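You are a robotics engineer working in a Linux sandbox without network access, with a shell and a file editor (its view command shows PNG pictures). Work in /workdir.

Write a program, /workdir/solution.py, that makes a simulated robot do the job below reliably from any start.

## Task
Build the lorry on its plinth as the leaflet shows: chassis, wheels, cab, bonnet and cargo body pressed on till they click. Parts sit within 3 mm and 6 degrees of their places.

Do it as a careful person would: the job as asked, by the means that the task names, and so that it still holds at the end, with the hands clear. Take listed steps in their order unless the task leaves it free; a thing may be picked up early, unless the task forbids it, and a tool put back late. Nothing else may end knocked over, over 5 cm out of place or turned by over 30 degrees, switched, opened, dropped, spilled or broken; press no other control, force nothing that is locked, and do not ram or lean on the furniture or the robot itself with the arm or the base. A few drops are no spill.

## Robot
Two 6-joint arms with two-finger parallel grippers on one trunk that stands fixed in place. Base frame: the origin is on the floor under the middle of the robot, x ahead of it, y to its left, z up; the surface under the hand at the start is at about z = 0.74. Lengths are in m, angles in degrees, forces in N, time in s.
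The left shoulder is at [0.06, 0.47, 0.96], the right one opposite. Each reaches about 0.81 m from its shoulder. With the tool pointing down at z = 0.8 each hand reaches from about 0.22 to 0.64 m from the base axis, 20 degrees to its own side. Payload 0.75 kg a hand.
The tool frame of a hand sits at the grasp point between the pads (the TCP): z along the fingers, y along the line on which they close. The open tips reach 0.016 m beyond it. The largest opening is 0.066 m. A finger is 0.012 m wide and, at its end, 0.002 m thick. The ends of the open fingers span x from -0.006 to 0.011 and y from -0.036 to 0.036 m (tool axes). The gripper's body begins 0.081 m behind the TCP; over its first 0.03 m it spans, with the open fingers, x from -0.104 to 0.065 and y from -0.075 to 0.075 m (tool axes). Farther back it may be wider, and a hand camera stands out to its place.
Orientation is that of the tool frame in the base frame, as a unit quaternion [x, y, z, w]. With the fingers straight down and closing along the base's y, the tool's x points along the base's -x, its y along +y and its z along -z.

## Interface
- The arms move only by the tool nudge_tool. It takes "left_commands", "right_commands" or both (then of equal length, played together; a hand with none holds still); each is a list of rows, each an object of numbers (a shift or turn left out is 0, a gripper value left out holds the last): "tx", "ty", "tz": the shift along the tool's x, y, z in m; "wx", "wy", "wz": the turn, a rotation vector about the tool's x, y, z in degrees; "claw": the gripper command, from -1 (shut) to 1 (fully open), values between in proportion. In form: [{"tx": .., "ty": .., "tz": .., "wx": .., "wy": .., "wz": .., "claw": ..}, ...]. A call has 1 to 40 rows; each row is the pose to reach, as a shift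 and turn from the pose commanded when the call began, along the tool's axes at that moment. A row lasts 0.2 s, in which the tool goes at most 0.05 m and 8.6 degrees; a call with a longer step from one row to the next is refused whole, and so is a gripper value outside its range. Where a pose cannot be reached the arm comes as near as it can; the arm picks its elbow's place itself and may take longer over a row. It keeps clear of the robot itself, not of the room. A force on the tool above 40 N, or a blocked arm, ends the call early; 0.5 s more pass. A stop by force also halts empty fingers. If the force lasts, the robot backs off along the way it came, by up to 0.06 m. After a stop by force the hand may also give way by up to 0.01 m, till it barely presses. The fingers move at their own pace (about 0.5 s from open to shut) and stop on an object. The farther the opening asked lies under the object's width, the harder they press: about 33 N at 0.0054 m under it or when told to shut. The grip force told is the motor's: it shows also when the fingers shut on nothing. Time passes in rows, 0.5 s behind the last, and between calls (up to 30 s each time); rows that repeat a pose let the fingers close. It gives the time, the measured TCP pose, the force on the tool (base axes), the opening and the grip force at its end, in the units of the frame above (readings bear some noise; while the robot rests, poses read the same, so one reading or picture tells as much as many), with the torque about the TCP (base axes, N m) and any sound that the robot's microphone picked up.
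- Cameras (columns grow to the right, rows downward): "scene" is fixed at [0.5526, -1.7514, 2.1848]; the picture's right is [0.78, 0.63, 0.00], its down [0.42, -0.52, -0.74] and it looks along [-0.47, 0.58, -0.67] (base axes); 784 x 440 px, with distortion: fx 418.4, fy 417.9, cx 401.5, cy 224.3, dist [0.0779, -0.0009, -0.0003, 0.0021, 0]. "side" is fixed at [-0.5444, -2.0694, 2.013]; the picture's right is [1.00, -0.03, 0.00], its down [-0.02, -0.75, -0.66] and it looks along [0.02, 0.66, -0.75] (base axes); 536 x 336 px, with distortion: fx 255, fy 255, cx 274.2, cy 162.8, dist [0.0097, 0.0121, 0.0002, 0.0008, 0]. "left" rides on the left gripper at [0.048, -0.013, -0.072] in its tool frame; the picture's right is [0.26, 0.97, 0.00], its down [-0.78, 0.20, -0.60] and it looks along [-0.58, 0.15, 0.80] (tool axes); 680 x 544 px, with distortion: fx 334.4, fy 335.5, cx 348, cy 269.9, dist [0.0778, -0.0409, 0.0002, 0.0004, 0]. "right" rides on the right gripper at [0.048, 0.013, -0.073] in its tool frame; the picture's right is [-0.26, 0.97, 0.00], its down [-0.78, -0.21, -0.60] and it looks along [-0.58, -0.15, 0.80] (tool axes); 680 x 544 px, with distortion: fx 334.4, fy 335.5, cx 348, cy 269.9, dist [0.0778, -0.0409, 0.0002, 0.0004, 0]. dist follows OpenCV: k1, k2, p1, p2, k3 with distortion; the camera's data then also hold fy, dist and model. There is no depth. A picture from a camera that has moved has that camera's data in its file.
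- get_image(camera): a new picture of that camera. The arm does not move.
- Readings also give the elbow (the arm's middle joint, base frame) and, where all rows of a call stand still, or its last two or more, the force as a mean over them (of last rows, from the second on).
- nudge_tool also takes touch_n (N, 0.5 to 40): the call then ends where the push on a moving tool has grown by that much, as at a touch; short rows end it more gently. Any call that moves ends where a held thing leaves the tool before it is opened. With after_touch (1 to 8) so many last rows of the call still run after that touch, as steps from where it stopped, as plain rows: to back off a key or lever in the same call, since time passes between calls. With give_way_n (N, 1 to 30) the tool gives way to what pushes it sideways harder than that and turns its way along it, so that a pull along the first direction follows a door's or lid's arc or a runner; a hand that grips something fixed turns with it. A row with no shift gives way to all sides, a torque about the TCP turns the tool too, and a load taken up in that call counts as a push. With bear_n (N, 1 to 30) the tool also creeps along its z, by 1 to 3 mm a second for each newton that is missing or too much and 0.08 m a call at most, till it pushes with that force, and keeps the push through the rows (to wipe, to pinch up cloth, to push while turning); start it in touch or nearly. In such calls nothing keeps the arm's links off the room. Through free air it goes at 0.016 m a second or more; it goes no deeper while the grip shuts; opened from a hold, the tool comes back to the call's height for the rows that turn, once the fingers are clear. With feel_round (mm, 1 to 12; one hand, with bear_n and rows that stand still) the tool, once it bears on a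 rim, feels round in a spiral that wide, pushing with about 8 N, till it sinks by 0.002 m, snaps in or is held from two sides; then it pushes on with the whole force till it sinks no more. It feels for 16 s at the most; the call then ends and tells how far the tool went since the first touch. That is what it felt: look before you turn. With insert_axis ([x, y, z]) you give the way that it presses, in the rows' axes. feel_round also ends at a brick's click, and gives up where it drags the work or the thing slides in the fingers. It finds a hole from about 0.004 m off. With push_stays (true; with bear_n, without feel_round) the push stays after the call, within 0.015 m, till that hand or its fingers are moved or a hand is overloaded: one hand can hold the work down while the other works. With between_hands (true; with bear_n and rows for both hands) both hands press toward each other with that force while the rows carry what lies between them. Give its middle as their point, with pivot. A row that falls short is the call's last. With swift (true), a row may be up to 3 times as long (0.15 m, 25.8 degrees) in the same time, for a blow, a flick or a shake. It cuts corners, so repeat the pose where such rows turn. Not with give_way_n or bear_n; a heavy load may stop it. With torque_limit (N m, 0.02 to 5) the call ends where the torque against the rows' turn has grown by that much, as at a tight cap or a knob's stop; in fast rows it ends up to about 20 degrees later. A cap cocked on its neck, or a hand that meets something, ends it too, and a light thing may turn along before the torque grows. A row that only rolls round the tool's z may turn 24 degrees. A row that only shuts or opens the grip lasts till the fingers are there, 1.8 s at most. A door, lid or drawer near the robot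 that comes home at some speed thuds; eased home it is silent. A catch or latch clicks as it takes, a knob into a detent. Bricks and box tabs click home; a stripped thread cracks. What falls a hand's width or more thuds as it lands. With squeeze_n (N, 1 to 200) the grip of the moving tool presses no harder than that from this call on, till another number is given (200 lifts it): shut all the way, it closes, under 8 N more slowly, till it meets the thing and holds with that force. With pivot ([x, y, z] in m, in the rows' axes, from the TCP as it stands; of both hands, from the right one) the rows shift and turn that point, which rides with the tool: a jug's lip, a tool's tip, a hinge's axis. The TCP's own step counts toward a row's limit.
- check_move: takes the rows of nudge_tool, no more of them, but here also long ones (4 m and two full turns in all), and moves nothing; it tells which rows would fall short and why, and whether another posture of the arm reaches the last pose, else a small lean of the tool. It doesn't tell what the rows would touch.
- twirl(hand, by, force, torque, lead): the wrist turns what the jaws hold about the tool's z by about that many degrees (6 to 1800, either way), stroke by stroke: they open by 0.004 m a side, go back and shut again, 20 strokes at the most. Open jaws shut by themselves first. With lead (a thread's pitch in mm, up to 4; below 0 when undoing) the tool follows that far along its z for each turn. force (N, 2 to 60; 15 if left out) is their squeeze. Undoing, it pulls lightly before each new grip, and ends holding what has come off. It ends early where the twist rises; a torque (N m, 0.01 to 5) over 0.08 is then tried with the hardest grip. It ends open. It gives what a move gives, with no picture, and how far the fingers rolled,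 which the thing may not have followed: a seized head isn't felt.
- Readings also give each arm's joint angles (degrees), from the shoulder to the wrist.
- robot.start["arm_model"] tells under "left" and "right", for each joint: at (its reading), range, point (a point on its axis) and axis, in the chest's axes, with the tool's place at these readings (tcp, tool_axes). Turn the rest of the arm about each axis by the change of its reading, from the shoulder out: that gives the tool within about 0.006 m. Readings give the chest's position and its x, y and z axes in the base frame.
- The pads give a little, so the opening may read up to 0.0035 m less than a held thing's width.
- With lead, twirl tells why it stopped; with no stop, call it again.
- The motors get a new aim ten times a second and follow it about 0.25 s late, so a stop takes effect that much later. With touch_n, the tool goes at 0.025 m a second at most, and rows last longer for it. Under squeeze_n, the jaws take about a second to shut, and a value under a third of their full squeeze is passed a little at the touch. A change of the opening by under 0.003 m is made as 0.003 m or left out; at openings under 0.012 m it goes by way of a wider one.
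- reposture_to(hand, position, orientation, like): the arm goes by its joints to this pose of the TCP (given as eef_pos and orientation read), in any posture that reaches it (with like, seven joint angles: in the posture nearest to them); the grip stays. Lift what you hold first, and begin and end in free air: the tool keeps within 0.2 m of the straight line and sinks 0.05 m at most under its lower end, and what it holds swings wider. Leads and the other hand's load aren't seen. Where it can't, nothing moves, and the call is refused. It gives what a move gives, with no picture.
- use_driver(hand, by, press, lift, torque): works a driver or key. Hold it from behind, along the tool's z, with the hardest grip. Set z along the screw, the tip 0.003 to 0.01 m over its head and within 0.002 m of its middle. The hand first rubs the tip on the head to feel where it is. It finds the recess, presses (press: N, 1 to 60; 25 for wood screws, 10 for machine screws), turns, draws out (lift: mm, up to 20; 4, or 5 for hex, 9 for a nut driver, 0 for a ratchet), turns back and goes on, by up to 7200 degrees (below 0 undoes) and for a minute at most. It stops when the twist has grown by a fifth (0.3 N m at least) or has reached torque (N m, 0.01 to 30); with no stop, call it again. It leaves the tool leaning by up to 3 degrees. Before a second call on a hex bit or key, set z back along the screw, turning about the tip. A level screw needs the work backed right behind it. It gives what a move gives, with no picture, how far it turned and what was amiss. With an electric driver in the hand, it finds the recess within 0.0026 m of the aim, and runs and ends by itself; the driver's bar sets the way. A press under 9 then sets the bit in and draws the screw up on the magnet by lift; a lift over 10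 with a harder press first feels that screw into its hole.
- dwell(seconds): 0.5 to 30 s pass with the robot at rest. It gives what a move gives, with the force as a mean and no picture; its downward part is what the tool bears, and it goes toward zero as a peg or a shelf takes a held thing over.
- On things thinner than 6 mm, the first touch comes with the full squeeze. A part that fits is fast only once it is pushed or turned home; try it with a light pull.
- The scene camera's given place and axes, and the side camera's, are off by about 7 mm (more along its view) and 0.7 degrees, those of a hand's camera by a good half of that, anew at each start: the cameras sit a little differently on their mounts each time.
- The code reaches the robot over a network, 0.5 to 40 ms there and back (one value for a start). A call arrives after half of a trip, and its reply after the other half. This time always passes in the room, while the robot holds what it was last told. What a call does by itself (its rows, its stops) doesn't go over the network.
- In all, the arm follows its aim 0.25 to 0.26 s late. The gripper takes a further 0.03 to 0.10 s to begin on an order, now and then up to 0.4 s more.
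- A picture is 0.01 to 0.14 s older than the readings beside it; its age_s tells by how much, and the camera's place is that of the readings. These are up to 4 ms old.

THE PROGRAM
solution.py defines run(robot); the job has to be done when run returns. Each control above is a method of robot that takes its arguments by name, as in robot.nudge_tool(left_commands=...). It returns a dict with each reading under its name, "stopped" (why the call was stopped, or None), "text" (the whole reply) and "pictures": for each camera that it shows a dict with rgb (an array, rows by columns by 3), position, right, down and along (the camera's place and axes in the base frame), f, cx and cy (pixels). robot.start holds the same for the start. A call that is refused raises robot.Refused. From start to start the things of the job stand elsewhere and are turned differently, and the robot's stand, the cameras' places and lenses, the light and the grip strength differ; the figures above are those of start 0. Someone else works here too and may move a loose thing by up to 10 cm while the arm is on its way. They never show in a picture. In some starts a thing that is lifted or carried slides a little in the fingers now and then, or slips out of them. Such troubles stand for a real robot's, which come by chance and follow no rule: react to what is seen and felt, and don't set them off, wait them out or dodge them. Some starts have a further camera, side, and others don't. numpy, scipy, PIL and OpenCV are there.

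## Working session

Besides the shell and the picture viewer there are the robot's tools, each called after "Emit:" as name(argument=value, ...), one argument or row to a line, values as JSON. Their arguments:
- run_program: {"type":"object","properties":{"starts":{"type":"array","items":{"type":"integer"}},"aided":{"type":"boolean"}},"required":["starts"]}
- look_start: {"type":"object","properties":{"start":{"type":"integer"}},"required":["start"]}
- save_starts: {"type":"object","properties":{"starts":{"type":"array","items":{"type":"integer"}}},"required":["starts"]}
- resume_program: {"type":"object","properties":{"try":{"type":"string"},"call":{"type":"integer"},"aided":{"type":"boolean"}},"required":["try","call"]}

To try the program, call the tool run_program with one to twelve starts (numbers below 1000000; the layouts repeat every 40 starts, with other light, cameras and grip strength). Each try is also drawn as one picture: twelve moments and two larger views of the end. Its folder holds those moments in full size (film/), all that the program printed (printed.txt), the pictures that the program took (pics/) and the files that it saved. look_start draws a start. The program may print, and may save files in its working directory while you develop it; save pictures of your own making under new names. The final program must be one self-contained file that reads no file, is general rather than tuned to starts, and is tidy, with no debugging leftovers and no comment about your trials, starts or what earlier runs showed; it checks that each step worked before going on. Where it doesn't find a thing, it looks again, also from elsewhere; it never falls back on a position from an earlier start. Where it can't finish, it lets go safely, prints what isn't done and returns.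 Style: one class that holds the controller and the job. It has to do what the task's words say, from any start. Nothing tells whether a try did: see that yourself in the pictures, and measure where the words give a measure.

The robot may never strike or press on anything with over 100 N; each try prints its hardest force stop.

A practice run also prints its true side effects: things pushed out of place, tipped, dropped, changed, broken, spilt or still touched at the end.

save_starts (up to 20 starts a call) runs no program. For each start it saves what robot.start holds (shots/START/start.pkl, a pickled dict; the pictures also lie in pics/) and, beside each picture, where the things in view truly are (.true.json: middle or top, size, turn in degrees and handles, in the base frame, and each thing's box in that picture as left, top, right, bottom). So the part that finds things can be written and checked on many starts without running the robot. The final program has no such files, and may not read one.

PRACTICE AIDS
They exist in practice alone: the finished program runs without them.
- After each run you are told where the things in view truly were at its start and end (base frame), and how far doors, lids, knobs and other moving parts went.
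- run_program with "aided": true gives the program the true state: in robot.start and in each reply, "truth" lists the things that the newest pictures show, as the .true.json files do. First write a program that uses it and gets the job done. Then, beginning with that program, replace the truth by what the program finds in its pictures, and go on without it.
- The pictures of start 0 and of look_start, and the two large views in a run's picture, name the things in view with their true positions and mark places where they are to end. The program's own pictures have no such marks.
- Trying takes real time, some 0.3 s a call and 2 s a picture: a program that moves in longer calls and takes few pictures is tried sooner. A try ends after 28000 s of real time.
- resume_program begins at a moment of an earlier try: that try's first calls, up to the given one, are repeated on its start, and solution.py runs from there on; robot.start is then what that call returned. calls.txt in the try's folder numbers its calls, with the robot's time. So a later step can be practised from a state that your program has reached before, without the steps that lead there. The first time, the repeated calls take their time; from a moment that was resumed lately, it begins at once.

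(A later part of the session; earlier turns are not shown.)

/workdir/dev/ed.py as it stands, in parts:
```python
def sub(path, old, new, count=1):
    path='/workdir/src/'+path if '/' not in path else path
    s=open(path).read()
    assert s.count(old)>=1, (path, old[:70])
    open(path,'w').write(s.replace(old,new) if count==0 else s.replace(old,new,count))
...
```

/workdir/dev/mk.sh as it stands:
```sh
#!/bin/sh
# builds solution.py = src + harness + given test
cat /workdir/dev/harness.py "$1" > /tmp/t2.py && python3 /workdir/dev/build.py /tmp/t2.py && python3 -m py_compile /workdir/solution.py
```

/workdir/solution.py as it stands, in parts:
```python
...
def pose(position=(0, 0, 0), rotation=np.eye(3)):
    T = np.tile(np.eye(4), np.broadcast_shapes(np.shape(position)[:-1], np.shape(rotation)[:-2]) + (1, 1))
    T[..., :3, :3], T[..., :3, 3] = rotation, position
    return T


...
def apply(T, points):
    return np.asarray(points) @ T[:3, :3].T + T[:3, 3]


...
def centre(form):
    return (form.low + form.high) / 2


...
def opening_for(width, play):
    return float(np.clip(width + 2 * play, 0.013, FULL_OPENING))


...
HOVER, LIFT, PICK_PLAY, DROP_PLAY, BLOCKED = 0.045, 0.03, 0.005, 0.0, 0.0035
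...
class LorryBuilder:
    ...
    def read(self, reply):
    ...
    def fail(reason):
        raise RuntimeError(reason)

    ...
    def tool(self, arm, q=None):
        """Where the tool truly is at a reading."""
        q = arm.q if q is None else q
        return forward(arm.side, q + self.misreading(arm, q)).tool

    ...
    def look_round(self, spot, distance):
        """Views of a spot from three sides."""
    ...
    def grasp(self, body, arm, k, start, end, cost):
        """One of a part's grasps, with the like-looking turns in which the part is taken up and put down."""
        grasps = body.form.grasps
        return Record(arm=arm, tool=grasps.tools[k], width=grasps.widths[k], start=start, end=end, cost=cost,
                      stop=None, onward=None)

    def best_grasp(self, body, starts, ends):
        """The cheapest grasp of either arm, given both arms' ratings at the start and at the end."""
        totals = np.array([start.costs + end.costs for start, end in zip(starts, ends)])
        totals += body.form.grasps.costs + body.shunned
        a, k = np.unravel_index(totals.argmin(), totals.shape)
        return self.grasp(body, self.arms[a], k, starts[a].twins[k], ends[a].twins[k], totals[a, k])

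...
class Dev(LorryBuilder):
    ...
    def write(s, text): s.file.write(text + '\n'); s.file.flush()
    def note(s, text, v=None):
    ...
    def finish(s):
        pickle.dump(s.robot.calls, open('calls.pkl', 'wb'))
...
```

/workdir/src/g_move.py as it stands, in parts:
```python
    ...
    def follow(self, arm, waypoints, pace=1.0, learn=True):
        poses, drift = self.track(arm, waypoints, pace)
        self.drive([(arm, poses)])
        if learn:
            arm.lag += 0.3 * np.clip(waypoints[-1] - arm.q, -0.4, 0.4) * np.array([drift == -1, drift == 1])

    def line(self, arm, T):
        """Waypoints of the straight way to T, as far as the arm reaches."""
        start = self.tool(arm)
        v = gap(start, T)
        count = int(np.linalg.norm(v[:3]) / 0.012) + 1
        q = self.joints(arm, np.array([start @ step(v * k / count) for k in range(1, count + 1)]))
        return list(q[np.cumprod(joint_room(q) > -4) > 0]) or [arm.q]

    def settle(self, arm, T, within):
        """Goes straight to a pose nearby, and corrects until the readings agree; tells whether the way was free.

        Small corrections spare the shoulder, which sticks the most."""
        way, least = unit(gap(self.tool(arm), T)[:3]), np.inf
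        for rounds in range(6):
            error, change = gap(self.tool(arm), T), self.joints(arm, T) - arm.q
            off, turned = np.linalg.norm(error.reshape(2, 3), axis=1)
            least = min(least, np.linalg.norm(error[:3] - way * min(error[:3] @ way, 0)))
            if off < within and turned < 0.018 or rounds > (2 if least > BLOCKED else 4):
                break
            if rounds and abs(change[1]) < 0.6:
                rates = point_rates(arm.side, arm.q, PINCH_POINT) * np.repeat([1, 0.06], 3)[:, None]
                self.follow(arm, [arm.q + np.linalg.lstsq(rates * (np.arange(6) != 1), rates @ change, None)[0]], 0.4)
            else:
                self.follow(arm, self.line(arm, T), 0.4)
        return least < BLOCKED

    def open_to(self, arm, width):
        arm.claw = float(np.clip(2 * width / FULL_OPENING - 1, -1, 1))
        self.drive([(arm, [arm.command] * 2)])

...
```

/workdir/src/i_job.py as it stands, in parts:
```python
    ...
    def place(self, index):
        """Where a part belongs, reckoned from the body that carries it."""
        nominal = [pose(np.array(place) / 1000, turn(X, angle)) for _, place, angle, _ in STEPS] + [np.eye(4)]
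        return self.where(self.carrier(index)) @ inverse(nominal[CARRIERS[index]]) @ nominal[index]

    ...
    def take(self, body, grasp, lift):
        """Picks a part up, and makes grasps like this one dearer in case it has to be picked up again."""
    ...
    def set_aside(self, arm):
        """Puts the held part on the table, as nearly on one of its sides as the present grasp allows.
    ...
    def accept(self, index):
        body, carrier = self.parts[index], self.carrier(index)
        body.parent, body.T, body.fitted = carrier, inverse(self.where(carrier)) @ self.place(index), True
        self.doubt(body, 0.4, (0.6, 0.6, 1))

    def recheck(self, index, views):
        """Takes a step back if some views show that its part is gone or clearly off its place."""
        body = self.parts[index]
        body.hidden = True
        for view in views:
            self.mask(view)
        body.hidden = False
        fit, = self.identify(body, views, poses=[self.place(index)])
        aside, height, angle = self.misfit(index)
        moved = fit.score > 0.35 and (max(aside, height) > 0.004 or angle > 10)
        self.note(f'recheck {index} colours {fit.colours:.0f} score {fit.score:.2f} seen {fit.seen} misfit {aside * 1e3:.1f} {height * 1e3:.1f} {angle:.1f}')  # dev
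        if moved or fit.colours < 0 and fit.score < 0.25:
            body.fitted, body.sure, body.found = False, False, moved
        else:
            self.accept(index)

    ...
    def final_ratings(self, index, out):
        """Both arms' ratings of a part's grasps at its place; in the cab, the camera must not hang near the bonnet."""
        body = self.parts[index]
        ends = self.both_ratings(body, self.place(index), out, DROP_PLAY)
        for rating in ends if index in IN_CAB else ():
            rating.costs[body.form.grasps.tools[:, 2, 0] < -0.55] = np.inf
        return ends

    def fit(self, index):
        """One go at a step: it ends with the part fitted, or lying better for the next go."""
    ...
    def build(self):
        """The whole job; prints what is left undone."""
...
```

```bash
cd /workdir && sed -n 268,495p src/i_job.py; sed -n 175,215p src/g_move.py
```

```text
            self.fail('the fingers missed the ' + body.kind)
        arm.grip = grasp.width

    def seize(self, body, grasp):
        self.clasp(body, grasp)
        self.attach(body, grasp.arm)
        body.T = inverse(grasp.tool @ inverse(step(gap(inverse(body.T), grasp.tool) * [1, 0, 1, 0, 1, 0])))

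    def take(self, body, grasp, lift):
        """Picks a part up, and makes grasps like this one dearer in case it has to be picked up again."""
        arm, lay = grasp.arm, body.parent is None
        self.make_way(arm)
        alike = np.linalg.norm(body.form.grasps.tools - grasp.tool, axis=(1, 2)) < 0.45
        body.shunned, body.clicked, body.refused = body.shunned + 0.7 * alike, False, False
        self.seize(body, grasp)
        start, body.home = self.tool(arm), self.where(body) if lay else body.home
        try:
            self.follow(arm, self.line(arm, pose(lift) @ start), 0.4)
        finally:
            if self.has_slipped(arm):
                self.put_back(arm, start, -unit(lift))
                self.fail('the ' + body.kind + ' has slipped in the fingers')

    @staticmethod
    def has_slipped(arm):
        return arm.width < max(arm.grip - 0.005, 0.3 * arm.grip)

    def put_back(self, arm, start, way):
        """Lowers whatever still hangs in the fingers along the way that it came, and lets it go once it stands."""
        body, T = arm.held, start @ arm.held.T
        self.relax(arm)
        if arm.width > SHUT:
            arm.grip = arm.width
            self.creep(arm, start, PINCH_POINT, way, 0)
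            self.release(arm, body)
        self.attach(body, None)
        body.T, body.found, body.sure = T, False, False

    def release(self, arm, body):
        self.open_to(arm, self.widest(arm, body, self.tool(arm), arm.grip, 0.006))
        self.follow(arm, self.line(arm, self.tool(arm) @ pose(-Z * HOVER)), 0.4)

    def hand_over(self, body, grasp):
        """Passes a part to the other hand, which takes it by the given grasp."""
        giver = self.other(grasp.arm)
        cost, T = self.meeting(body, giver, inverse(body.T), grasp.start @ grasp.tool)
        self.travel(giver, self.joints(giver, T) if np.isfinite(cost) else self.fail('the hands cannot meet'))
        self.inspect([giver])
        second = (grasp.start @ grasp.tool)[None]
        if np.isinf(self.crowding(inverse(body.T), giver.grip - 0.002, second, np.array([grasp.width - 0.002]))):
            self.fail('the ' + body.kind + ' sits badly in the fingers')
        self.seize(body, grasp)
        self.doubt(body, (1, 0.2, 1), 2)
        self.release(giver, body)
        self.inspect([grasp.arm, giver])
        self.park(giver)

    def inspect(self, eyes, share=1.0):
        """Looks how the part sits in the first of some hands after it may have slipped, and where the plinth is."""
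        arm, body = eyes[0], eyes[0].held
        if self.has_slipped(arm):
            self.fail('the ' + body.kind + ' has slipped in the fingers')
        self.shake(body, *SLIP * share / 4)
        self.shake(self.plinth, *SLIDE * share / 10)
        self.fade(arm, 10 * share)
        self.observe(eyes, WIDE_FIT, [body, self.plinth])

    def check_grip(self, arm, poses):
        """Makes sure that the hand can take these poses."""
        q = self.joints(arm, np.array(poses))
        if joint_room(q).min() < -3 or self.room(arm, q, arm.width, self.obstacles([arm.held])).min() < -0.0025:
            self.fail('the ' + arm.held.kind + ' sits badly in the fingers')

    def let_go(self, eyes, parent):
        body = eyes[0].held
        self.attach(body, parent)
        self.release(eyes[0], body)
        self.doubt(body, 1.5, 2)
        self.observe(eyes, FINE_FIT, [body])

    def set_down(self, arm, stop):
        body = arm.held

        def target(level):
            return pose(Z * level) @ stop @ inverse(body.T)

        self.travel(arm, self.joints(arm, target(0.025)))
        self.inspect([arm])
        self.check_grip(arm, [target(0)])
        self.settle(arm, target(0.004), 0.0015)
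        self.creep(arm, target(0), apply(body.T, centre(body.form)), -Z, 0)
        self.let_go([arm], None)
        body.sure = body.score > 0.4

    def set_aside(self, arm):
        """Puts the held part on the table, as nearly on one of its sides as the present grasp allows.

        A wheel that stood upright rather goes back to its cradle, where it cannot roll away."""
        body, form = arm.held, arm.held.form
        turns = self.pokes @ body.T[:3, :3]
        ups = np.array([R[2] @ twin[:3, :3] for R, _ in form.rests for twin in form.grasps.twins])
        heights = -(turns[:, 2] @ (np.vstack(form.corners) - centre(form)).T).min(1)
        stops = [pose(spot + np.outer(heights, Z), turns) @ pose(-centre(form)) for spot in self.free_spots(body)]
        stops = np.concatenate([body.home[None]] + stops)
        costs = self.awkwardness(arm, stops @ inverse(body.T), Z * LIFT)
        costs[0] += -30 if body.kind == 'wheel' and abs(body.home[2, 2]) < 0.3 else 30
        costs -= 60 * (stops[:, 2, :3] @ ups.T).max(1) + stops[:, 2, 2]
        order = np.argsort(costs)[:min(np.isfinite(costs).sum(), 400)]
        stops = stops[order] if len(order) else self.fail('no place to put the ' + body.kind)
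        tools, opening = stops @ inverse(body.T), opening_for(arm.grip, 0.002)
        gaps = [self.room(arm, self.joints(arm, tools @ pose(-Z * back)), opening, self.obstacles([body]))
                for back in (0, 0.02, HOVER)]
        self.set_down(arm, stops[np.minimum(np.min(gaps, 0), 0.001).argmax()])
        body.sure = False

    # ------------------------------------------------------------ the job

    def aim(self, index, arm, twin, level):
        """The tool's pose with the held part so far above its place, and in the middle of any passage there."""
        end, _, *shift = np.array(PASSAGES.get(index, (0,) * 4)) / 1000
        return self.place(index) @ pose(np.r_[np.multiply(shift, level >= end), level]) @ twin @ inverse(arm.held.T)

    def height(self, index):
        return apply(inverse(self.place(index)), self.where(self.parts[index])[:3, 3])[2]

    def hover(self, index, arm, twin):
        """Brings the held part over its place, wherever the plinth now is; returns the arms that watch it."""
        for _ in range(2):
            tool = self.aim(index, arm, twin, STEPS[index][3] / 1000 + 0.015)
            hovers = self.joints(arm, pose(np.outer([0, 0.01, 0.025, 0.045, 0.06], Z)) @ tool)
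            gaps = self.room(arm, hovers, arm.width, self.obstacles([arm.held]), 0.006, arm.held)
            self.travel(arm, hovers[np.argmax(gaps - (joint_room(hovers) < -2))])
            self.inspect([arm])
            eyes = self.watch(arm, self.carrier(index), self.aim(index, arm, twin, 0))
            self.inspect(eyes, 0.5)
            if self.plinth.score > 0.35:
                return eyes
            self.find_slab(self.plinth)
        self.fail('the plinth is not where it was')

    def line_up(self, index, eyes, twin, level):
        """Brings the held part to just above a level over its place."""
        arm, within = eyes[0], 0.001 if level == STEPS[index][3] / 1000 else 0.002
        self.check_grip(arm, [self.aim(index, arm, twin, level * share) for share in (0, 0.5, 1)])
        free = self.settle(arm, self.aim(index, arm, twin, level + 0.004), within)
        self.observe(eyes, FINE_FIT, [arm.held] if arm.held.score > 0.3 else [])
        self.note('before', gap(self.place(index) @ twin, self.where(arm.held)))  # dev
        if not free or arm.held.score < 0.17:
            self.fail('the ' + arm.held.kind + ' has caught on something')
        self.settle(arm, self.aim(index, arm, twin, level + 0.004), within + 0.0005)

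    def lower(self, index, eyes, twin):
        """Takes the held part down any passage and then onto its pegs or into its slot, or till it clicks."""
        arm, body, snaps = eyes[0], self.parts[index], self.snaps
        depth, slack = STEPS[index][3] / 1000, 0.002 * (index in CLICKS)
        end, pegs, *shift = np.array(PASSAGES.get(index, (0, STEPS[index][3]))) / 1000
        stages = [(depth, end, (0.004,) * 3), (pegs, slack, (0.0025, 0.0035, max(pegs - slack - 0.003, 0.0035)))]
        for mouth, level, tolerances in stages[not end:]:
            top = max(mouth, end - 0.005)
            for go, tolerance in enumerate(tolerances):
                if go or top == depth or any(shift):
                    self.line_up(index, eyes, twin, top)
                up = self.place(index)[:3, 2]
                self.creep(arm, self.aim(index, arm, twin, level), body.T[:3, 3], -up, mouth - level)
                self.inspect(eyes, 0.5)
                self.note('crept', gap(self.place(index) @ twin, self.where(body)))  # dev
                body.clicked = index in CLICKS and self.snaps > snaps
                if body.clicked:
                    return
                if self.height(index) < level + tolerance:
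                    break
                back = pose(up * (top + 0.006 - self.height(index)))
                self.follow(arm, self.line(arm, back @ self.tool(arm)), 0.2, learn=False)
                self.inspect(eyes)
            else:
                self.fail('the ' + body.kind + ' does not go down')
        if slack and self.misfit(index)[2] > 4:
            self.follow(arm, self.line(arm, self.aim(index, arm, twin, self.height(index))), 0.2, learn=False)

    def press_points(self, index):
        """Where a fingertip can press a part home now, each with a cost that changes from one press to the next."""
        points = apply(self.where(self.parts[index]), np.array(CLICKS[index]) / 1000)
        points = points[clearance(self.items(), pose(points), np.zeros((1, 3)), 0.0, 0.01) < 0.003]
        return list(zip(points, np.roll(2 * np.arange(len(points)), self.parts[index].presses)))

    def press_home(self, index, eyes=()):
        """Presses a part on till it clicks: in the grip of the first of some hands, or else with a fingertip."""
        body, up, helper = self.parts[index], self.place(index)[:3, 2], None
        if eyes:
            arm, point = eyes[0], body.T[:3, 3]
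        else:
            points, body.presses = self.press_points(index), body.presses + 1
            self.make_way(None)
            arm, point = self.poise([arm for arm in self.arms if arm.side * up[1] > -0.5], points, up), TIP
        if index in ROAD_WHEELS:
            helper, eyes = self.poise([self.other(arm)], self.bracing(index), Z), eyes[:1]
            self.push(helper, unit(0.25 * up - Z), TIP, BRACE_FORCES)
        snaps = self.snaps
        self.push(arm, -up, point, CLICK_FORCES[:-1 if helper else -2] if eyes else CLICK_FORCES)
        body.clicked |= self.snaps > snaps
        if eyes:
            self.relax(arm, -up * 4)
            self.inspect(eyes)
            self.let_go(eyes, self.carrier(index))
        else:
            self.withdraw(arm, up)
            self.shake(body, 1, 1)
            self.shake(self.plinth, *SLIDE / 5)
            self.observe([arm], WIDE_FIT, [self.plinth])
        body.clicked |= self.snaps > snaps
        if helper:
            self.withdraw(helper, Z)
            self.park(helper)

    def press_again(self):
        """Presses clicked parts on again while one was heard to spring off, those nearest the fingers then first.

        A cab that is too full for a fingertip waits till it can be pressed by its roof."""
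        def distance(index):
            points = apply(inverse(self.plinth.T) @ self.where(self.parts[index]), self.parts[index].form.points)
            return cKDTree(points).query(self.sprung)[0].min()

        def all_home():
            return self.snaps - self.pops >= len(clicked)

        clicked = [index for index in CLICKS if self.parts[index].clicked]
        suspects = [] if all_home() else sorted(clicked, key=distance)
        suspects = [index for index in suspects if self.parts[index].kind != 'wheel' or distance(index) < 0.035]
            shift, changes = self.steer(arm, point, aside * (0.25 if inside else 0.5) + way * ahead, bias)
            strain = across @ ((arm.command - arm.reading)[:3, 3] + shift - slack) @ across
            shift -= strain * (1 - LEADS[2] / max(np.linalg.norm(strain), LEADS[2]))
            shift -= way * max(lead + shift @ way - free - LEADS[not (clear or inside)] - 0.0001 * stuck, 0)
            self.drive([(arm, [pose(shift) @ arm.command])])
            bias = np.clip(bias + 0.3 * (changes - arm.q + q), -0.4, 0.4)
        self.drive([(arm, [pose(way * min(free - lead, 0)) @ arm.command])])

    # ------------------------------------------------------------ keeping clear

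    def limbs(self, arm, q=None):
        """An arm's fingers, hand and forearm as obstacles."""
        q = arm.q if q is None else q
        chain = forward(arm.side, q + self.misreading(arm, q))
        along = Rotation.align_vectors([chain.points[3] - chain.points[2]], [Z])[0].as_matrix()
        return self.fingers(chain.tool, arm.width) + [
            (self.forms['hand'], chain.tool), (self.forms['forearm'], pose(chain.points[2], along))]

    def obstacles(self, but=()):
        return self.furniture + [self.platform] + self.items(but)

    def hand_balls(self, width):
        """The hand as balls in the tool's axes; they grow with the distance from the fingertips."""
        finger = self.finger_skin + Y * width / 2
        points = np.vstack([finger, finger * [1, -1, 1], self.hand_skin])
        return points, np.interp(-points[:, 2], [0.0, 0.04, 0.1], [0, 0.002, 0.006])

    def room(self, arm, q, width, items, limit=0.008, load=None):
        """The least gap between the items and an arm, with the body that it holds, at each of many readings."""
        chain = forward(arm.side, q + self.misreading(arm, q))
        points, radii = self.hand_balls(width)
        if load:
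            extra = apply(load.T, load.form.points[load.form.lottery < 0.25])
            points, radii = np.vstack([points, extra]), np.r_[radii, np.zeros(len(extra))]
        forearms = pose(chain.points[:, 2], chain.axes[:, 3, :, None] * -arm.side * Z)
        return np.minimum(clearance(items, chain.tool, points, radii, limit),
                          clearance(items, forearms, np.linspace(0 * Z, FOREARM * Z, 8), 0.04, limit))

    def route(self, arm, q):
        """Waypoints of the lowest clear way to a reading, with the hand drawn back at its ends if need be; or none."""
        items, options = self.obstacles([arm.held]) + self.limbs(self.other(arm)), []
```

```bash
cd /workdir && cat /tmp/t_sub.py; cat dev/t_job.py | head -80; cat dev/ed.py; grep -n "def identify" -A48 src/f_find.py
```

```text
LIMIT = 8
class Dev2(Dev):
    def layout(s):
        p = np.r_[s.robot.start['left_eef_pos'], s.robot.start['right_eef_pos']]; return min(KNOWN, key=lambda k: np.abs(p - KNOWN[k]).max())
    def skips(s, index):
        return index not in {10: (0, 5, 6, 15, 16, 19), 6: (0, 7, 14, 15, 16, 17)}.get(s.layout(), (0, 7, 8, 9, 10, 11, 12))
    def once(s, key):
        done = key in s.injected; s.injected.add(key); return not done
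    def lower(s, index, eyes, twin):
        if (s.layout(), index) in ((10, 0), (6, 15)) and s.once('drop'):
            arm = eyes[0]; s.note('injected drop'); s.open_to(arm, opening_for(arm.grip, 0.006))
            s.follow(arm, s.line(arm, s.tool(arm) @ pose(-Z * 0.015)), 0.4); s.open_to(arm, 0); s.fail('injected drop')
        super().lower(index, eyes, twin)
    def probe(s, indices):
        views = s.look_round(np.mean([apply(s.place(k), centre(s.parts[k].form)) for k in indices], 0), 0.2)
        for k in indices:
            body = s.parts[k]; old = dict(vars(body)); s.note('probe %d present %s' % (k, body.fitted))
            s.recheck(k, views); vars(body).update(old)
            if body.fitted: s.accept(k)
    def advance(s, index):
        if index in (5, 9, 11, 14, 16) and s.once(index):
            s.probe({5: (5, 6), 9: (9, 10, 11, 12), 11: (9, 10, 11, 12), 14: (14,), 16: (16, 17, 19)}[index])
        if index == 12 and s.layout() in (13, 2) and s.once('steal'):
            body = s.parts[11]; ends = s.final_ratings(11, Z * 0.05); grasp = s.best_grasp(body, ends, ends); s.note('stealing')
            s.take(body, grasp, Z * 0.05); s.set_aside(grasp.arm); s.accept(11); s.fail('injected theft')
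        super().advance(index)
        if index in (6, 12, 14, 17, 19) and s.parts[index].fitted:
            s.probe({6: (5, 6), 12: (9, 10, 11, 12), 14: (14,), 17: (16, 17), 19: (16, 19)}[index])
def run(robot):
    b = Dev2(robot); b.injected = set()
    try:
        b.build()
    except Exception:
        b.write(traceback.format_exc()); print(traceback.format_exc()[-300:])
    b.finish()
def run(robot):
    b = Dev(robot)
    try:
        b.build()
    except Exception:
        b.write(traceback.format_exc()); print(traceback.format_exc()[-300:])
    b.finish()
def sub(path, old, new, count=1):
    path='/workdir/src/'+path if '/' not in path else path
    s=open(path).read()
    assert s.count(old)>=1, (path, old[:70])
    open(path,'w').write(s.replace(old,new) if count==0 else s.replace(old,new,count))
def between(path, a, b, new):
    path='/workdir/src/'+path if '/' not in path else path
    s=open(path).read(); i=s.index(a); j=s.index(b,i) if b else len(s)
    open(path,'w').write(s[:i]+new+s[j:])
148:    def identify(self, body, views, places=None, poses=(), askew=False):
149-        """Finds how a part lies, at one of the places or near some poses; returns the ratings of all distinct ways."""
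150-        form, looks = body.form, [(view, evidence(view, body.form), self.camera(view)) for view in views]
151-        fits = [self.rate(body, looks, T, askew) for T in poses]
152-        for loosely in range(1 + askew) if places is not None else ():
153-            fits += [self.rate(body, looks, T, loosely) for T in self.guesses(body, looks, places, loosely)]
154-        if places is not None:
155-            best = max(fits, key=lambda fit: fit.rating).T
156-            middle, variants = apply(best, centre(form)), best[:3, :3] @ QUARTER_TURNS
157-            restful = (variants[:, 2] @ np.array([R[2] for R, _ in form.rests]).T).max(1)
158-            variants = variants[restful >= min(0.85, restful.max() - 0.1)]
159-            colours = sum(support(*look, form, np.tile(middle, (len(variants), 1)), variants) for look in looks)
160-            likely = [k for k in np.argsort(-colours) if colours[k] > 0.6 * colours.max() or variants[k, 2, 2] > 0.85]
161-            turns = np.concatenate([[best[:3, :3]], variants[likely]])
162-            for k in distinct(body.kind, form.size, np.zeros((len(turns), 3)), turns, 8)[1:]:
163-                fits.append(self.rate(body, looks, pose(middle, turns[k]) @ pose(-centre(form)), askew))
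164-        fits.sort(key=lambda fit: -fit.rating)
165-        poses = np.array([fit.T @ pose(centre(form)) for fit in fits])
166-        body.T, body.score, body.seen = fits[0].T, fits[0].score, fits[0].seen
167-        self.doubt(body, (2, 2, 1.5), (3, 3, 4))
168-        return [fits[k] for k in distinct(body.kind, form.size, poses[:, :3, 3], poses[:, :3, :3], 4)]
169-
170-    def places(self, around, radius):
171-        """Points on the table near a place."""
172-        middle = self.table[1][0, 3]
173-        around = np.array([np.clip(around[0], middle - 0.195, middle + 0.195), around[1]])
174-        grid = pixel_grid(around - radius, around + radius, 0.004)
175-        return grid[np.abs(grid[:, 0] - middle) < 0.195]
176-
177-    def judge(self, body, fits, margin):
178-        """Keeps a part as found if its best fit is good, and as sure if no other comes near."""
179-        body.found = fits[0].score > 0.35 and fits[0].colours > 0
180-        body.sure = body.found and (len(fits) == 1 or fits[1].rating < margin * fits[0].rating)
181-
182-    def find_parts(self, views):
183-        """Finds the parts of the leaflet's steps on and around the mats, the large ones first."""
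184-        self.parts = [self.add_body(kind) for kind, *_ in STEPS]
185-        for view in views:
186-            self.mask(view)
187-        for index in FINDING_ORDER:
188-            body, side = self.parts[index], int(index in ON_RIGHT_MAT)
189-            mat, own = self.mats[side], [view for view in views if view.arm is self.arms[side]]
190-            if index in STANDS:
191-                place, angle = STANDS[index]
192-                fits = self.identify(body, own, poses=[mat.T @ pose(np.array(place) / 1000, turn(X, angle))])
193-            else:
194-                fits = self.identify(body, own, self.places(mat.T[:3, 3], 0.26))
195-            self.judge(body, fits, 0.88)
196-            body.sure &= body.kind != 'drum' or body.T[2, 2] > 0.9
```

```bash
cd /workdir && cat > /tmp/e44.py <<'EOF'
from ed import *
sub('i_job.py', "if moved or fit.colours < 0 and fit.score < 0.25:", "if moved or fit.colours < -0.8 * fit.seen and fit.score < 0.33:")
sub('g_move.py', "if rounds and abs(change[1]) < 0.6:", "if rounds and off < BLOCKED and abs(change[1]) < 0.6:")
EOF
cp /tmp/e44.py dev/e44.py && dev/py e44.py && rm dev/e44.py
cat > /tmp/t_sub.py <<'EOF'
LIMIT = 8
class Dev2(Dev):
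    def skips(s, index):
        return index not in (0, 5, 6, 7, 9, 11, 12)
    def once(s, key):
        done = key in s.injected; s.injected.add(key); return not done
    def lower(s, index, eyes, twin):
        if index == 0 and s.once('drop'):
            arm = eyes[0]; s.note('injected drop'); s.open_to(arm, opening_for(arm.grip, 0.006))
            s.follow(arm, s.line(arm, s.tool(arm) @ pose(-Z * 0.015)), 0.4); s.open_to(arm, 0); s.fail('injected drop')
        super().lower(index, eyes, twin)
    def probe(s, indices):
        views = s.look_round(np.mean([apply(s.place(k), centre(s.parts[k].form)) for k in indices], 0), 0.2)
        for k in indices:
            body = s.parts[k]; old = dict(vars(body)); s.note('probe %d present %s' % (k, body.fitted))
            s.recheck(k, views); vars(body).update(old)
            if body.fitted: s.accept(k)
    def advance(s, index):
        if index in (5,) and s.once(index):
            s.probe((5, 6))
        if index == 12 and s.once('steal'):
            body = s.parts[11]; ends = s.final_ratings(11, Z * 0.05); grasp = s.best_grasp(body, ends, ends); s.note('stealing')
            s.take(body, grasp, Z * 0.05); s.set_aside(grasp.arm); s.accept(11); s.fail('injected theft')
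        super().advance(index)
        if index in (6,) and s.parts[index].fitted:
            s.probe((5, 6))
def run(robot):
    b = Dev2(robot); b.injected = set()
    try:
        b.build()
    except Exception:
        b.write(traceback.format_exc()); print(traceback.format_exc()[-300:])
    b.finish()
EOF
sh dev/mk.sh /tmp/t_sub.py; grep -n "off < BLOCKED\|-0.8 \* fit.seen" solution.py; python3 -c "import ast;ast.parse(open('solution.py').read())"
```

```text
1390:            if rounds and off < BLOCKED and abs(change[1]) < 0.6:
2376:        if moved or fit.colours < -0.8 * fit.seen and fit.score < 0.33:
```

Emit:
run_program(
  starts=[90,94,85,83],
  aided=true,
)

```text
start 90: the program ran to its end; ended at 1560 s after 495 calls; force stops 0; side effects: none; picture: runs/044_start90/film.png
truly, at the start (base frame, m): slate plinth middle [0.456, 0.108, 0.768], turned -91.0 degrees; lorry engine middle [0.313, 0.36, 0.765], turned 150.0 degrees; lorry radiator middle [0.43, 0.586, 0.746], turned -6.0 degrees; lorry seat middle [0.496, 0.47, 0.77], turned 6.0 degrees; lorry seat middle [0.33, 0.542, 0.77], turned 172.0 degrees; steering column middle [0.503, 0.405, 0.767], turned 95.0 degrees; lorry windscreen middle [0.596, -0.212, 0.767], turned -92.0 degrees; cab roof middle [0.578, -0.089, 0.756], turned -92.0 degrees; lorry fuel tank middle [0.604, 0.486, 0.763], turned 117.0 degrees; oil drum middle [0.484, -0.101, 0.769], turned -129.0 degrees; oil drum middle [0.515, -0.284, 0.769], turned -43.0 degrees; tailgate middle [0.554, -0.21, 0.761], turned -92.0 degrees; lorry chassis middle [0.458, 0.267, 0.764], turned -90.0 degrees; lorry cab middle [0.578, 0.385, 0.787], turned -90.0 degrees; lorry bonnet middle [0.427, 0.401, 0.773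], turned -90.0 degrees; cargo body middle [0.338, -0.054, 0.772], turned -8.0 degrees
truly, at the end (base frame, m): slate plinth middle [0.456, 0.108, 0.768], turned -91.0 degrees; lorry engine middle [0.313, 0.36, 0.765], turned 150.0 degrees; lorry radiator middle [0.43, 0.586, 0.746], turned -6.0 degrees; lorry seat middle [0.496, 0.47, 0.77], turned 7.0 degrees; lorry seat middle [0.33, 0.542, 0.77], turned 173.0 degrees; steering column middle [0.503, 0.405, 0.767], turned 96.0 degrees; lorry windscreen middle [0.596, -0.212, 0.767], turned -92.0 degrees; cab roof middle [0.578, -0.089, 0.756], turned -92.0 degrees; lorry fuel tank middle [0.604, 0.486, 0.763], turned 117.0 degrees; oil drum middle [0.484, -0.101, 0.769], turned -129.0 degrees; oil drum middle [0.515, -0.284, 0.769], turned -43.0 degrees; tailgate middle [0.554, -0.21, 0.761], turned -92.0 degrees; lorry chassis middle [0.454, 0.108, 0.791], turned -91.0 degrees; lorry cab middle [0.578, 0.385, 0.787], turned -90.0 degrees; lorry bonnet middle [0.427, 0.401, 0.773], turned -90.0 degrees; cargo body middle [0.338, -0.054, 0.772], turned -8.0 degrees
Setback: injected drop
Setback: the chassis is nowhere to be seen
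Setback: the chassis is nowhere to be seen
Setback: the chassis is nowhere to be seen
Setback: the chassis is nowhere to be seen
Setback: the chassis is nowhere to be seen
Setback: the chassis is nowhere to be seen
tion.py", line 2525, in attempt
    self.setback(setback)  # dev
    ~~~~~~~~~~~~^^^^^^^^^
  File "solution.py", line 2641, in setback
    if s.setbacks >= LIMIT: raise SystemError('too many setbacks')
                            ^^^^^^^^^^^^^^^^^^^^^^^^^^^^^^^^^^^^^^
SystemError: too many setbacks

start 94: the program ran to its end; ended at 1830 s after 572 calls; force stops 0; side effects: none; picture: runs/044_start94/film.png
truly, at the start (base frame, m): slate plinth middle [0.459, 0.043, 0.768], turned -91.0 degrees; lorry engine middle [0.338, 0.317, 0.765], turned -90.0 degrees; lorry radiator middle [0.369, 0.489, 0.77], turned -11.0 degrees; lorry seat middle [0.433, 0.525, 0.753], turned -101.0 degrees; lorry seat middle [0.362, 0.388, 0.77], turned 85.0 degrees; steering column middle [0.5, 0.293, 0.767], turned -133.0 degrees; lorry windscreen middle [0.6, -0.253, 0.767], turned -90.0 degrees; cab roof middle [0.578, -0.131, 0.756], turned -90.0 degrees; lorry fuel tank middle [0.594, 0.455, 0.763], turned 23.0 degrees; oil drum middle [0.498, -0.045, 0.76], turned 136.0 degrees; oil drum middle [0.468, -0.282, 0.769], turned 77.0 degrees; tailgate middle [0.558, -0.253, 0.761], turned -90.0 degrees; lorry chassis middle [0.458, 0.217, 0.764], turned -90.0 degrees; lorry cab middle [0.578, 0.335, 0.787], turned -90.0 degrees; lorry bonnet middle [0.427, 0.351, 0.773], turned -90.0 degrees; cargo body middle [0.372, -0.133, 0.772], turned -90.0 degrees
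truly, at the end (base frame, m): slate plinth middle [0.459, 0.043, 0.768], turned -91.0 degrees; lorry engine middle [0.338, 0.317, 0.765], turned -90.0 degrees; lorry radiator middle [0.369, 0.489, 0.77], turned -11.0 degrees; lorry seat middle [0.433, 0.525, 0.753], turned -101.0 degrees; lorry seat middle [0.362, 0.388, 0.77], turned 85.0 degrees; steering column middle [0.5, 0.293, 0.767], turned -133.0 degrees; lorry windscreen middle [0.6, -0.253, 0.767], turned -90.0 degrees; cab roof middle [0.578, -0.131, 0.756], turned -90.0 degrees; lorry fuel tank middle [0.594, 0.455, 0.763], turned 23.0 degrees; oil drum middle [0.498, -0.045, 0.76], turned 136.0 degrees; oil drum middle [0.468, -0.282, 0.769], turned 77.0 degrees; tailgate middle [0.558, -0.253, 0.761], turned -90.0 degrees; lorry chassis middle [0.457, 0.043, 0.791], turned -91.0 degrees; lorry cab middle [0.578, 0.335, 0.787], turned -90.0 degrees; lorry bonnet middle [0.427, 0.351, 0.773], turned -90.0 degrees; cargo body middle [0.372, -0.133, 0.772], turned -90.0 degrees
Setback: injected drop
Setback: the chassis is nowhere to be seen
Setback: the chassis is nowhere to be seen
Setback: the chassis is nowhere to be seen
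Setback: the chassis is nowhere to be seen
Setback: the chassis is nowhere to be seen
Setback: the chassis is nowhere to be seen
tion.py", line 2525, in attempt
    self.setback(setback)  # dev
    ~~~~~~~~~~~~^^^^^^^^^
  File "solution.py", line 2641, in setback
    if s.setbacks >= LIMIT: raise SystemError('too many setbacks')
                            ^^^^^^^^^^^^^^^^^^^^^^^^^^^^^^^^^^^^^^
SystemError: too many setbacks

start 85: the program ran to its end; ended at 1668 s after 530 calls; force stops 0; side effects: none; picture: runs/044_start85/film.png
truly, at the start (base frame, m): slate plinth middle [0.4, 0.106, 0.768], turned -94.0 degrees; lorry engine middle [0.267, 0.415, 0.765], turned 78.0 degrees; lorry radiator middle [0.383, 0.549, 0.762], turned 7.0 degrees; lorry seat middle [0.477, 0.524, 0.77], turned -55.0 degrees; lorry seat middle [0.459, 0.432, 0.77], turned -45.0 degrees; steering column middle [0.458, 0.373, 0.767], turned -90.0 degrees; lorry windscreen middle [0.549, -0.204, 0.767], turned -88.0 degrees; cab roof middle [0.522, -0.083, 0.756], turned -88.0 degrees; lorry fuel tank middle [0.532, 0.493, 0.763], turned -90.0 degrees; oil drum middle [0.452, -0.076, 0.769], turned -115.0 degrees; oil drum middle [0.266, -0.22, 0.769], turned 68.0 degrees; tailgate middle [0.507, -0.206, 0.761], turned -88.0 degrees; lorry chassis middle [0.408, 0.267, 0.764], turned -90.0 degrees; lorry cab middle [0.528, 0.385, 0.787], turned -90.0 degrees; lorry bonnet middle [0.377, 0.401, 0.773], turned -90.0 degrees; cargo body middle [0.284, -0.067, 0.772], turned -2.0 degrees
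truly, at the end (base frame, m): slate plinth middle [0.4, 0.107, 0.768], turned -94.0 degrees; lorry engine middle [0.267, 0.415, 0.765], turned 78.0 degrees; lorry radiator middle [0.383, 0.549, 0.762], turned 7.0 degrees; lorry seat middle [0.477, 0.524, 0.77], turned -55.0 degrees; lorry seat middle [0.459, 0.432, 0.77], turned -45.0 degrees; steering column middle [0.458, 0.373, 0.767], turned -90.0 degrees; lorry windscreen middle [0.549, -0.204, 0.767], turned -88.0 degrees; cab roof middle [0.522, -0.083, 0.756], turned -88.0 degrees; lorry fuel tank middle [0.532, 0.493, 0.763], turned -90.0 degrees; oil drum middle [0.452, -0.076, 0.769], turned -115.0 degrees; oil drum middle [0.266, -0.22, 0.769], turned 68.0 degrees; tailgate middle [0.507, -0.206, 0.761], turned -88.0 degrees; lorry chassis middle [0.398, 0.106, 0.795], turned -94.0 degrees; lorry cab middle [0.528, 0.385, 0.787], turned -90.0 degrees; lorry bonnet middle [0.377, 0.401, 0.773], turned -90.0 degrees; cargo body middle [0.284, -0.067, 0.772], turned -2.0 degrees
Setback: the chassis is not where it was
Setback: injected drop
Setback: the chassis is nowhere to be seen
Setback: the chassis is nowhere to be seen
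Setback: the chassis is nowhere to be seen
Setback: the chassis is nowhere to be seen
Setback: the chassis is nowhere to be seen
tion.py", line 2525, in attempt
    self.setback(setback)  # dev
    ~~~~~~~~~~~~^^^^^^^^^
  File "solution.py", line 2641, in setback
    if s.setbacks >= LIMIT: raise SystemError('too many setbacks')
                            ^^^^^^^^^^^^^^^^^^^^^^^^^^^^^^^^^^^^^^
SystemError: too many setbacks

start 83: the program ran to its end; ended at 1751 s after 566 calls; force stops 0; side effects: none; picture: runs/044_start83/film.png
truly, at the start (base frame, m): slate plinth middle [0.362, 0.045, 0.768], turned -89.0 degrees; lorry engine middle [0.433, 0.502, 0.763], turned -167.0 degrees; lorry radiator middle [0.265, 0.483, 0.77], turned -7.0 degrees; lorry seat middle [0.443, 0.436, 0.77], turned 100.0 degrees; lorry seat middle [0.392, 0.429, 0.77], turned 152.0 degrees; steering column middle [0.391, 0.288, 0.767], turned 71.0 degrees; lorry windscreen middle [0.5, -0.253, 0.767], turned -90.0 degrees; cab roof middle [0.478, -0.131, 0.756], turned -90.0 degrees; lorry fuel tank middle [0.482, 0.443, 0.763], turned -90.0 degrees; oil drum middle [0.402, -0.144, 0.769], turned 48.0 degrees; oil drum middle [0.42, -0.303, 0.769], turned -130.0 degrees; tailgate middle [0.458, -0.253, 0.761], turned -90.0 degrees; lorry chassis middle [0.365, 0.188, 0.764], turned 91.0 degrees; lorry cab middle [0.478, 0.335, 0.787], turned -90.0 degrees; lorry bonnet middle [0.327, 0.351, 0.773], turned -90.0 degrees; cargo body middle [0.272, -0.108, 0.772], turned -91.0 degrees
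truly, at the end (base frame, m): slate plinth middle [0.362, 0.045, 0.768], turned -89.0 degrees; lorry engine middle [0.433, 0.502, 0.763], turned -167.0 degrees; lorry radiator middle [0.265, 0.483, 0.77], turned -7.0 degrees; lorry seat middle [0.443, 0.436, 0.77], turned 100.0 degrees; lorry seat middle [0.392, 0.429, 0.77], turned 152.0 degrees; steering column middle [0.391, 0.288, 0.767], turned 71.0 degrees; lorry windscreen middle [0.5, -0.253, 0.767], turned -90.0 degrees; cab roof middle [0.478, -0.131, 0.756], turned -90.0 degrees; lorry fuel tank middle [0.482, 0.443, 0.763], turned -90.0 degrees; oil drum middle [0.402, -0.144, 0.769], turned 48.0 degrees; oil drum middle [0.42, -0.303, 0.769], turned -130.0 degrees; tailgate middle [0.458, -0.253, 0.761], turned -90.0 degrees; lorry chassis middle [0.358, 0.044, 0.799], turned -89.0 degrees; lorry cab middle [0.478, 0.335, 0.787], turned -90.0 degrees; lorry bonnet middle [0.327, 0.351, 0.773], turned -90.0 degrees; cargo body middle [0.272, -0.108, 0.772], turned -91.0 degrees
Setback: injected drop
Setback: the chassis is nowhere to be seen
Setback: the chassis is nowhere to be seen
Setback: the chassis is nowhere to be seen
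Setback: the chassis is nowhere to be seen
Setback: the chassis is nowhere to be seen
Setback: the chassis is nowhere to be seen
tion.py", line 2525, in attempt
    self.setback(setback)  # dev
    ~~~~~~~~~~~~^^^^^^^^^
  File "solution.py", line 2641, in setback
    if s.setbacks >= LIMIT: raise SystemError('too many setbacks')
                            ^^^^^^^^^^^^^^^^^^^^^^^^^^^^^^^^^^^^^^
SystemError: too many setbacks
```

```bash
cd /workdir && grep -n "injected drop" -A45 runs/044_start94/log.txt | cut -c1-220 | head -90; sed -n 196,268p src/f_find.py
```

```text
54:  152 0 chassis: injected drop 
55-  #63 nudge_ l n2 [0. 0. 0.] F[ 0.5 -1.3  0.4] w52.2 g0 
56-  #64 nudge_ l n4 [  0.8   0.2 -13.1] F[ 0.1 -1.2 -0.9] w52.2 g0 
57-  #65 nudge_ l n2 [0. 0. 0.] F[-1.8  1.8 -0.4] w0.0 g26 
58:  156 0 chassis: SETBACK RuntimeError('injected drop') 
59-    at attempt><lambda>>advance>advance>fit>insert>lower>fail
60-  #68 nudge_ l n10 [  1.8  -1.9 -43.7] F[-0.8  1.5 -1.8] w0.0 g26 
61-  #70 nudge_ r n10 [ -1.    0.1 -44.8] F[-2.  -1.6 -1.4] w65.9 g0 
62-  #71 nudge_ l n21 [  87.   415.7 -190.2] F[1.  0.  0.3] w0.0 g26 
63-  #72 nudge_ r n22 [ 126.6  267.2 -330.2] F[0.8 0.5 0.6] w65.9 g0 
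64-  #73 nudge_ l n2 [0. 0. 0.] F[0.3 0.1 0. ] w65.9 g0 
65-  #74 nudge_ l n20 [ -77.4 -431.2   59.1] F[-1.7  1.7 -0.3] w65.9 g0 
66-  look [19] tool [ 0.2 -0.7 -0.4] plinth [0.1 0.1 0. ] left:0.77/173 righ:0.64/244 plin:0.51/415 cab:0.72/282 stee:0.59/114 roof:0.64/147 carg:0.58/462 drum:0.69/118
67-  #77 nudge_ l n35 [ 55.7 117.2  43.8] F[ 1.  -0.5  0.4] w65.9 g0 
68-  look [20] tool [-1.1 -0.  -0.4] plinth [0.2 0.1 0. ] left:0.85/194 righ:0.64/337 plin:0.44/596 whee:0.51/139 whee:0.58/73 roof:0.67/92 carg:0.57/423 drum:0.70/53 drum:0.71/134 whee:0.72/146
69-  #80 nudge_ l n40 [ 58.9 140.5  99. ] F[-4.7  4.9 -1.2] w65.9 g0 
70-  #81 nudge_ l n24 [ 12.   36.9 -36.7] F[-2.1  4.9 -1.7] w65.9 g0 
71-  look [21] tool [-0.3  0.5 -0.5] plinth [ 0. -0.  0.] left:0.73/271 righ:0.62/138 plin:0.41/445 cab:0.72/462 stee:0.62/131 carg:0.58/237 drum:0.72/148
72-  206 0 chassis: judge chassis found False sure False at [456.8  45.5 791.7] up [-0.  0. 10.] | 690(c-853 s0.67 n1944) 77(c-1519 s0.34 n1953) 76(c170 s0.28 n182) 32(c158 s0.21 n283) 
73-  #84 nudge_ l n2 [0. 0. 0.] F[-2.4  2.5 -0.5] w65.9 g0 
74-  #85 nudge_ l n31 [-165.7 -279.3  -43. ] F[ 2.8 -2.1  2.5] w65.9 g0 
75-  look [22] tool [ 0.3 -0.5  0.3] plinth [-0. -0.  0.] left:0.80/310 plin:0.63/152 whee:0.58/116 whee:0.65/150 radi:0.70/149 engi:0.66/138 cab:0.62/399 bonn:0.69/488 seat:0.62/100 seat:0.63/150 stee:0.60/108
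76-  #88 nudge_ l n37 [ 63.4 153.2  38.5] F[ 0.   0.7 -0.7] w65.9 g0 
77-  look [23] tool [ 0.3  0.5 -0.3] plinth [-0.1  0.  -0. ] left:0.76/368 righ:0.50/252 plin:0.44/273 whee:0.57/148 whee:0.58/115 whee:0.52/91 whee:0.53/91 engi:0.50/121 cab:0.66/454 bonn:0.70/414 seat:0.66/95 seat:0.58
78-  #91 nudge_ l n40 [ 51.2 130.  126. ] F[-4.7  1.3 -1.1] w65.9 g0 
79-  #92 nudge_ l n23 [-99.8 -78.7 -34. ] F[ 4.  -4.   2.1] w65.9 g0 
80-  look [24] tool [-0.7  0.5  0.8] plinth [-0.  -0.1 -0. ] left:0.81/311 plin:0.55/224 whee:0.60/83 whee:0.62/133 radi:0.64/105 engi:0.61/116 cab:0.67/493 bonn:0.61/444 seat:0.64/97 seat:0.49/64 stee:0.61/111
81-  244 0 chassis: judge chassis found True sure False at [456.7  46.1 792.2] up [-0.  0. 10.] | 458(c196 s0.65 n789) 112(c219 s0.29 n382) 70(c200 s0.25 n385) 56(c194 s0.22 n246) 
82-  #95 nudge_ l n2 [0. 0. 0.] F[ 2.2 -3.1  1. ] w65.9 g0 
83-  #96 nudge_ l n29 [-96.7  82.4 -92.9] F[ 1.9 -1.4  0.4] w65.9 g0 
84-  look [25] tool [ 0.3 -0.3 -0.5] plinth [-0.  0. -0.] left:0.69/274 righ:0.64/200 plin:0.54/392 bonn:0.63/253 stee:0.58/98 carg:0.59/296 drum:0.66/101 tail:0.69/93
85-  #99 nudge_ l n27 [ -7.9 130.1  21.5] F[ 1.9 -1.2  0.8] w65.9 g0 
86-  look [26] tool [-0.5 -0.3 -0.1] plinth [ 0.  0. -0.] left:0.85/192 righ:0.64/378 plin:0.45/511 whee:0.58/144 whee:0.59/144 engi:0.56/123 roof:0.73/151 carg:0.55/370 drum:0.70/89 drum:0.71/106 whee:0.66/152
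87-  #102 nudge_ l n40 [ 29.2  99.1 117.7] F[-3.4  3.3 -1.5] w65.9 g0 
88-  #103 nudge_ l n22 [-4.9 26.4 -5.4] F[ 1.3 -3.3  1.7] w65.9 g0 
89-  look [27] tool [-0.2  0.1  0.1] plinth [-0.  0. -0.] left:0.75/289 righ:0.58/140 plin:0.42/450 cab:0.74/410 stee:0.62/135 carg:0.60/273 drum:0.70/161
90-  279 0 chassis: judge chassis found False sure False at [456.5  45.5 791.8] up [-0.  0. 10.] | 689(c-749 s0.67 n1928) 72(c-1455 s0.34 n1915) 9(c-98 s0.31 n914) 5(c-324 s0.30 n1399) 
91-  #106 nudge_ l n36 [-284.2 -378.3  -56.7] F[ 0.2 -0.7  1.3] w65.9 g0 
92-  #107 nudge_ r n2 [0. 0. 0.] F[-0.2  0.4 -0.8] w65.9 g0 
93-  #108 nudge_ r n12 [-56.2 244.3  -6.8] F[-2.8 -1.9 -1.8] w65.9 g0 
94-  look [28] tool [ 0.4  1.2 -0.4] plinth [0.1 0.  0. ] left:0.72/48 righ:0.79/393 plin:0.60/167 whee:0.72/159 wind:0.72/110 roof:0.69/148 carg:0.73/361 drum:0.75/107 drum:0.69/67 whee:0.76/236 tail:0.69/81
95-  #111 nudge_ r n36 [  97.4 -140.    67.1] F[-0.5 -0.5 -1.3] w65.9 g0 
96-  look [29] tool [-0.3 -1.2 -0.8] plinth [-0.1 -0.1  0. ] left:0.65/150 righ:0.75/594 plin:0.45/317 whee:0.59/94 whee:0.54/147 whee:0.54/154 engi:0.61/82 cab:0.73/57 bonn:0.59/216 seat:0.55/66 stee:0.54/83 wind:0.67/1
97-  #114 nudge_ r n40 [ 59.9 -76.8 169.9] F[-3.3 -2.7 -0.9] w65.9 g0 
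98-  #115 nudge_ r n19 [-94.2   6.4  -9.9] F[ 3.4  4.  -0.1] w65.9 g0 
99-  look [30] tool [-0.4  0.9  0.5] plinth [-0. -0. -0.] righ:0.74/356 plin:0.46/87 whee:0.68/152 roof:0.73/294 carg:0.66/427 drum:0.70/139 drum:0.67/121 whee:0.76/232 tail:0.67/124
100-  320 0 chassis: judge chassis found True sure False at [456.7  45.4 791.7] up [-0.  0. 10.] | 782(c614 s0.65 n555) 342(c504 s0.35 n578) 328(c533 s0.33 n518) 201(c397 s0.30 n582) 
101-  #118 nudge_ r n32 [-102.4  353.3   68.4] F[-0.1  0.1 -0.6] w65.9 g0 
102-  #119 nudge_ l n2 [0. 0. 0.] F[-0.3  0.2 -0.7] w65.9 g0 
103-  #120 nudge_ l n19 [ -82.6 -420.1   12.8] F[ 0.7 -1.1 -0.2] w65.9 g0 
            body.sure &= body.kind != 'drum' or body.T[2, 2] > 0.9
            for view in views:
                self.mask(view, body)

    def free_arm(self, spot):
        """The nearer empty hand, opened, with the other one out of its way."""
        arm = self.left if spot[1] > 0 else self.right
        arm = self.other(arm) if arm.held else arm
        self.park(self.other(arm))
        self.open_freely(arm, FULL_OPENING)
        return arm

    def look_round(self, spot, distance):
        """Views of a spot from three sides."""
        arm, views = self.free_arm(spot), []
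        for along, turned in SPOT_VIEWS:
            if self.face(arm, spot, sights_along(np.array(along) * [1, arm.side, 1], distance), turned):
                views += self.observe([arm], WIDE_FIT)
                self.mask(views[-1])
        return views or self.fail('no place to look from')

    def check_ends(self, body, views):
        """Turns a drum's pose end for end unless its dark hole shows in the bottom rather than in the top."""
        arm, votes, circle = self.free_arm(self.middle(body)), 0, about(Z, np.arange(0, 360, 30)) @ X
        sights = [way for sign in (1, -1) for way in sights_along(sign * 0.9 * body.T[:3, 2] - Z, 0.15)]
        if abs(body.T[2, 2]) < 0.8 and self.face(arm, self.middle(body), sights):
            views = views + self.observe([arm])
        for view in views:
            T = inverse(self.camera(view)) @ body.T
            for level, sign in ((0, 1), (body.form.high[2], -1)):
                points = apply(T, np.vstack([circle * 0.002, circle * 0.007]) + Z * level)
                facing, uv = sign * unit(points[0]) @ T[:3, 2], pixels(view, points)
                free = cast(self.scene(view)[0], np.zeros(3), unit(points)).t > np.linalg.norm(points, axis=1) - 0.002
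                if facing > 0.25 and free.all() and usable(view, uv).all():
                    middle, rim = np.median(sample(view.tones, uv)[:, 0].reshape(2, -1), 1)
                    votes += sign * facing * (rim - middle - 0.12)
        self.note(f'ends {votes:.2f}')  # dev
        if votes < 0:
            body.T = body.T @ pose(Z * body.form.high[2], turn(X, 180))

    def lose(self, body):
        """Expects a part that has left the fingers on the first thing below it."""
        self.attach(body, None)
        form, body.found, body.sure = body.form, False, False
        underside = form.aspects.points[(DIRECTIONS @ body.T[2, :3]).argmin()] + centre(form)
        poses = pose(np.outer(np.arange(0, body.T[2, 3] - TABLE + 0.01, 0.002), -Z)) @ body.T
        free = np.cumprod(clearance(self.obstacles(), poses, underside, 0.0, 0.001) > 0).sum()
        body.T = pose(-Z * 0.002 * free) @ body.T

    def locate(self, body):
        """Looks for a part where it was last, then all over the table, and makes sure of it from close by."""
        self.attach(body, None)
        last, goal = np.r_[self.middle(body)[:2], TABLE + 0.02], self.place(self.parts.index(body))
        likely = [body.T] + [goal] * int(np.linalg.norm((goal - body.T)[:2, 3]) < 0.05)
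        for spot, radius in [(last, 0.14)] + [(slab.T[:3, 3], 0.28) for slab in self.mats + [self.plinth]]:
            nearby = 0.02
            if not body.found:
                views = self.look_round(spot, 0.2 + 0.7 * radius)
                fits = self.identify(body, views, self.places(spot, radius), likely, True)
                self.judge(body, fits, 0)
                hint = max(fits, key=lambda fit: fit.colours)
                if not body.found and hint.colours > 1000 * body.form.size:
                    body.T, body.found, nearby = hint.T, True, 0.04
            if body.found:
                spot, body.hidden = self.middle(body), True
                try:
                    views = self.look_round(spot, 0.13 + 0.6 * body.form.size)
                finally:
                    body.hidden = False
                self.judge(body, self.identify(body, views, self.places(spot, nearby), [body.T], True), np.inf)
            if body.sure:
                return self.check_ends(body, views) if body.kind == 'drum' else None
        self.fail('the ' + body.kind + ' is nowhere to be seen')
```

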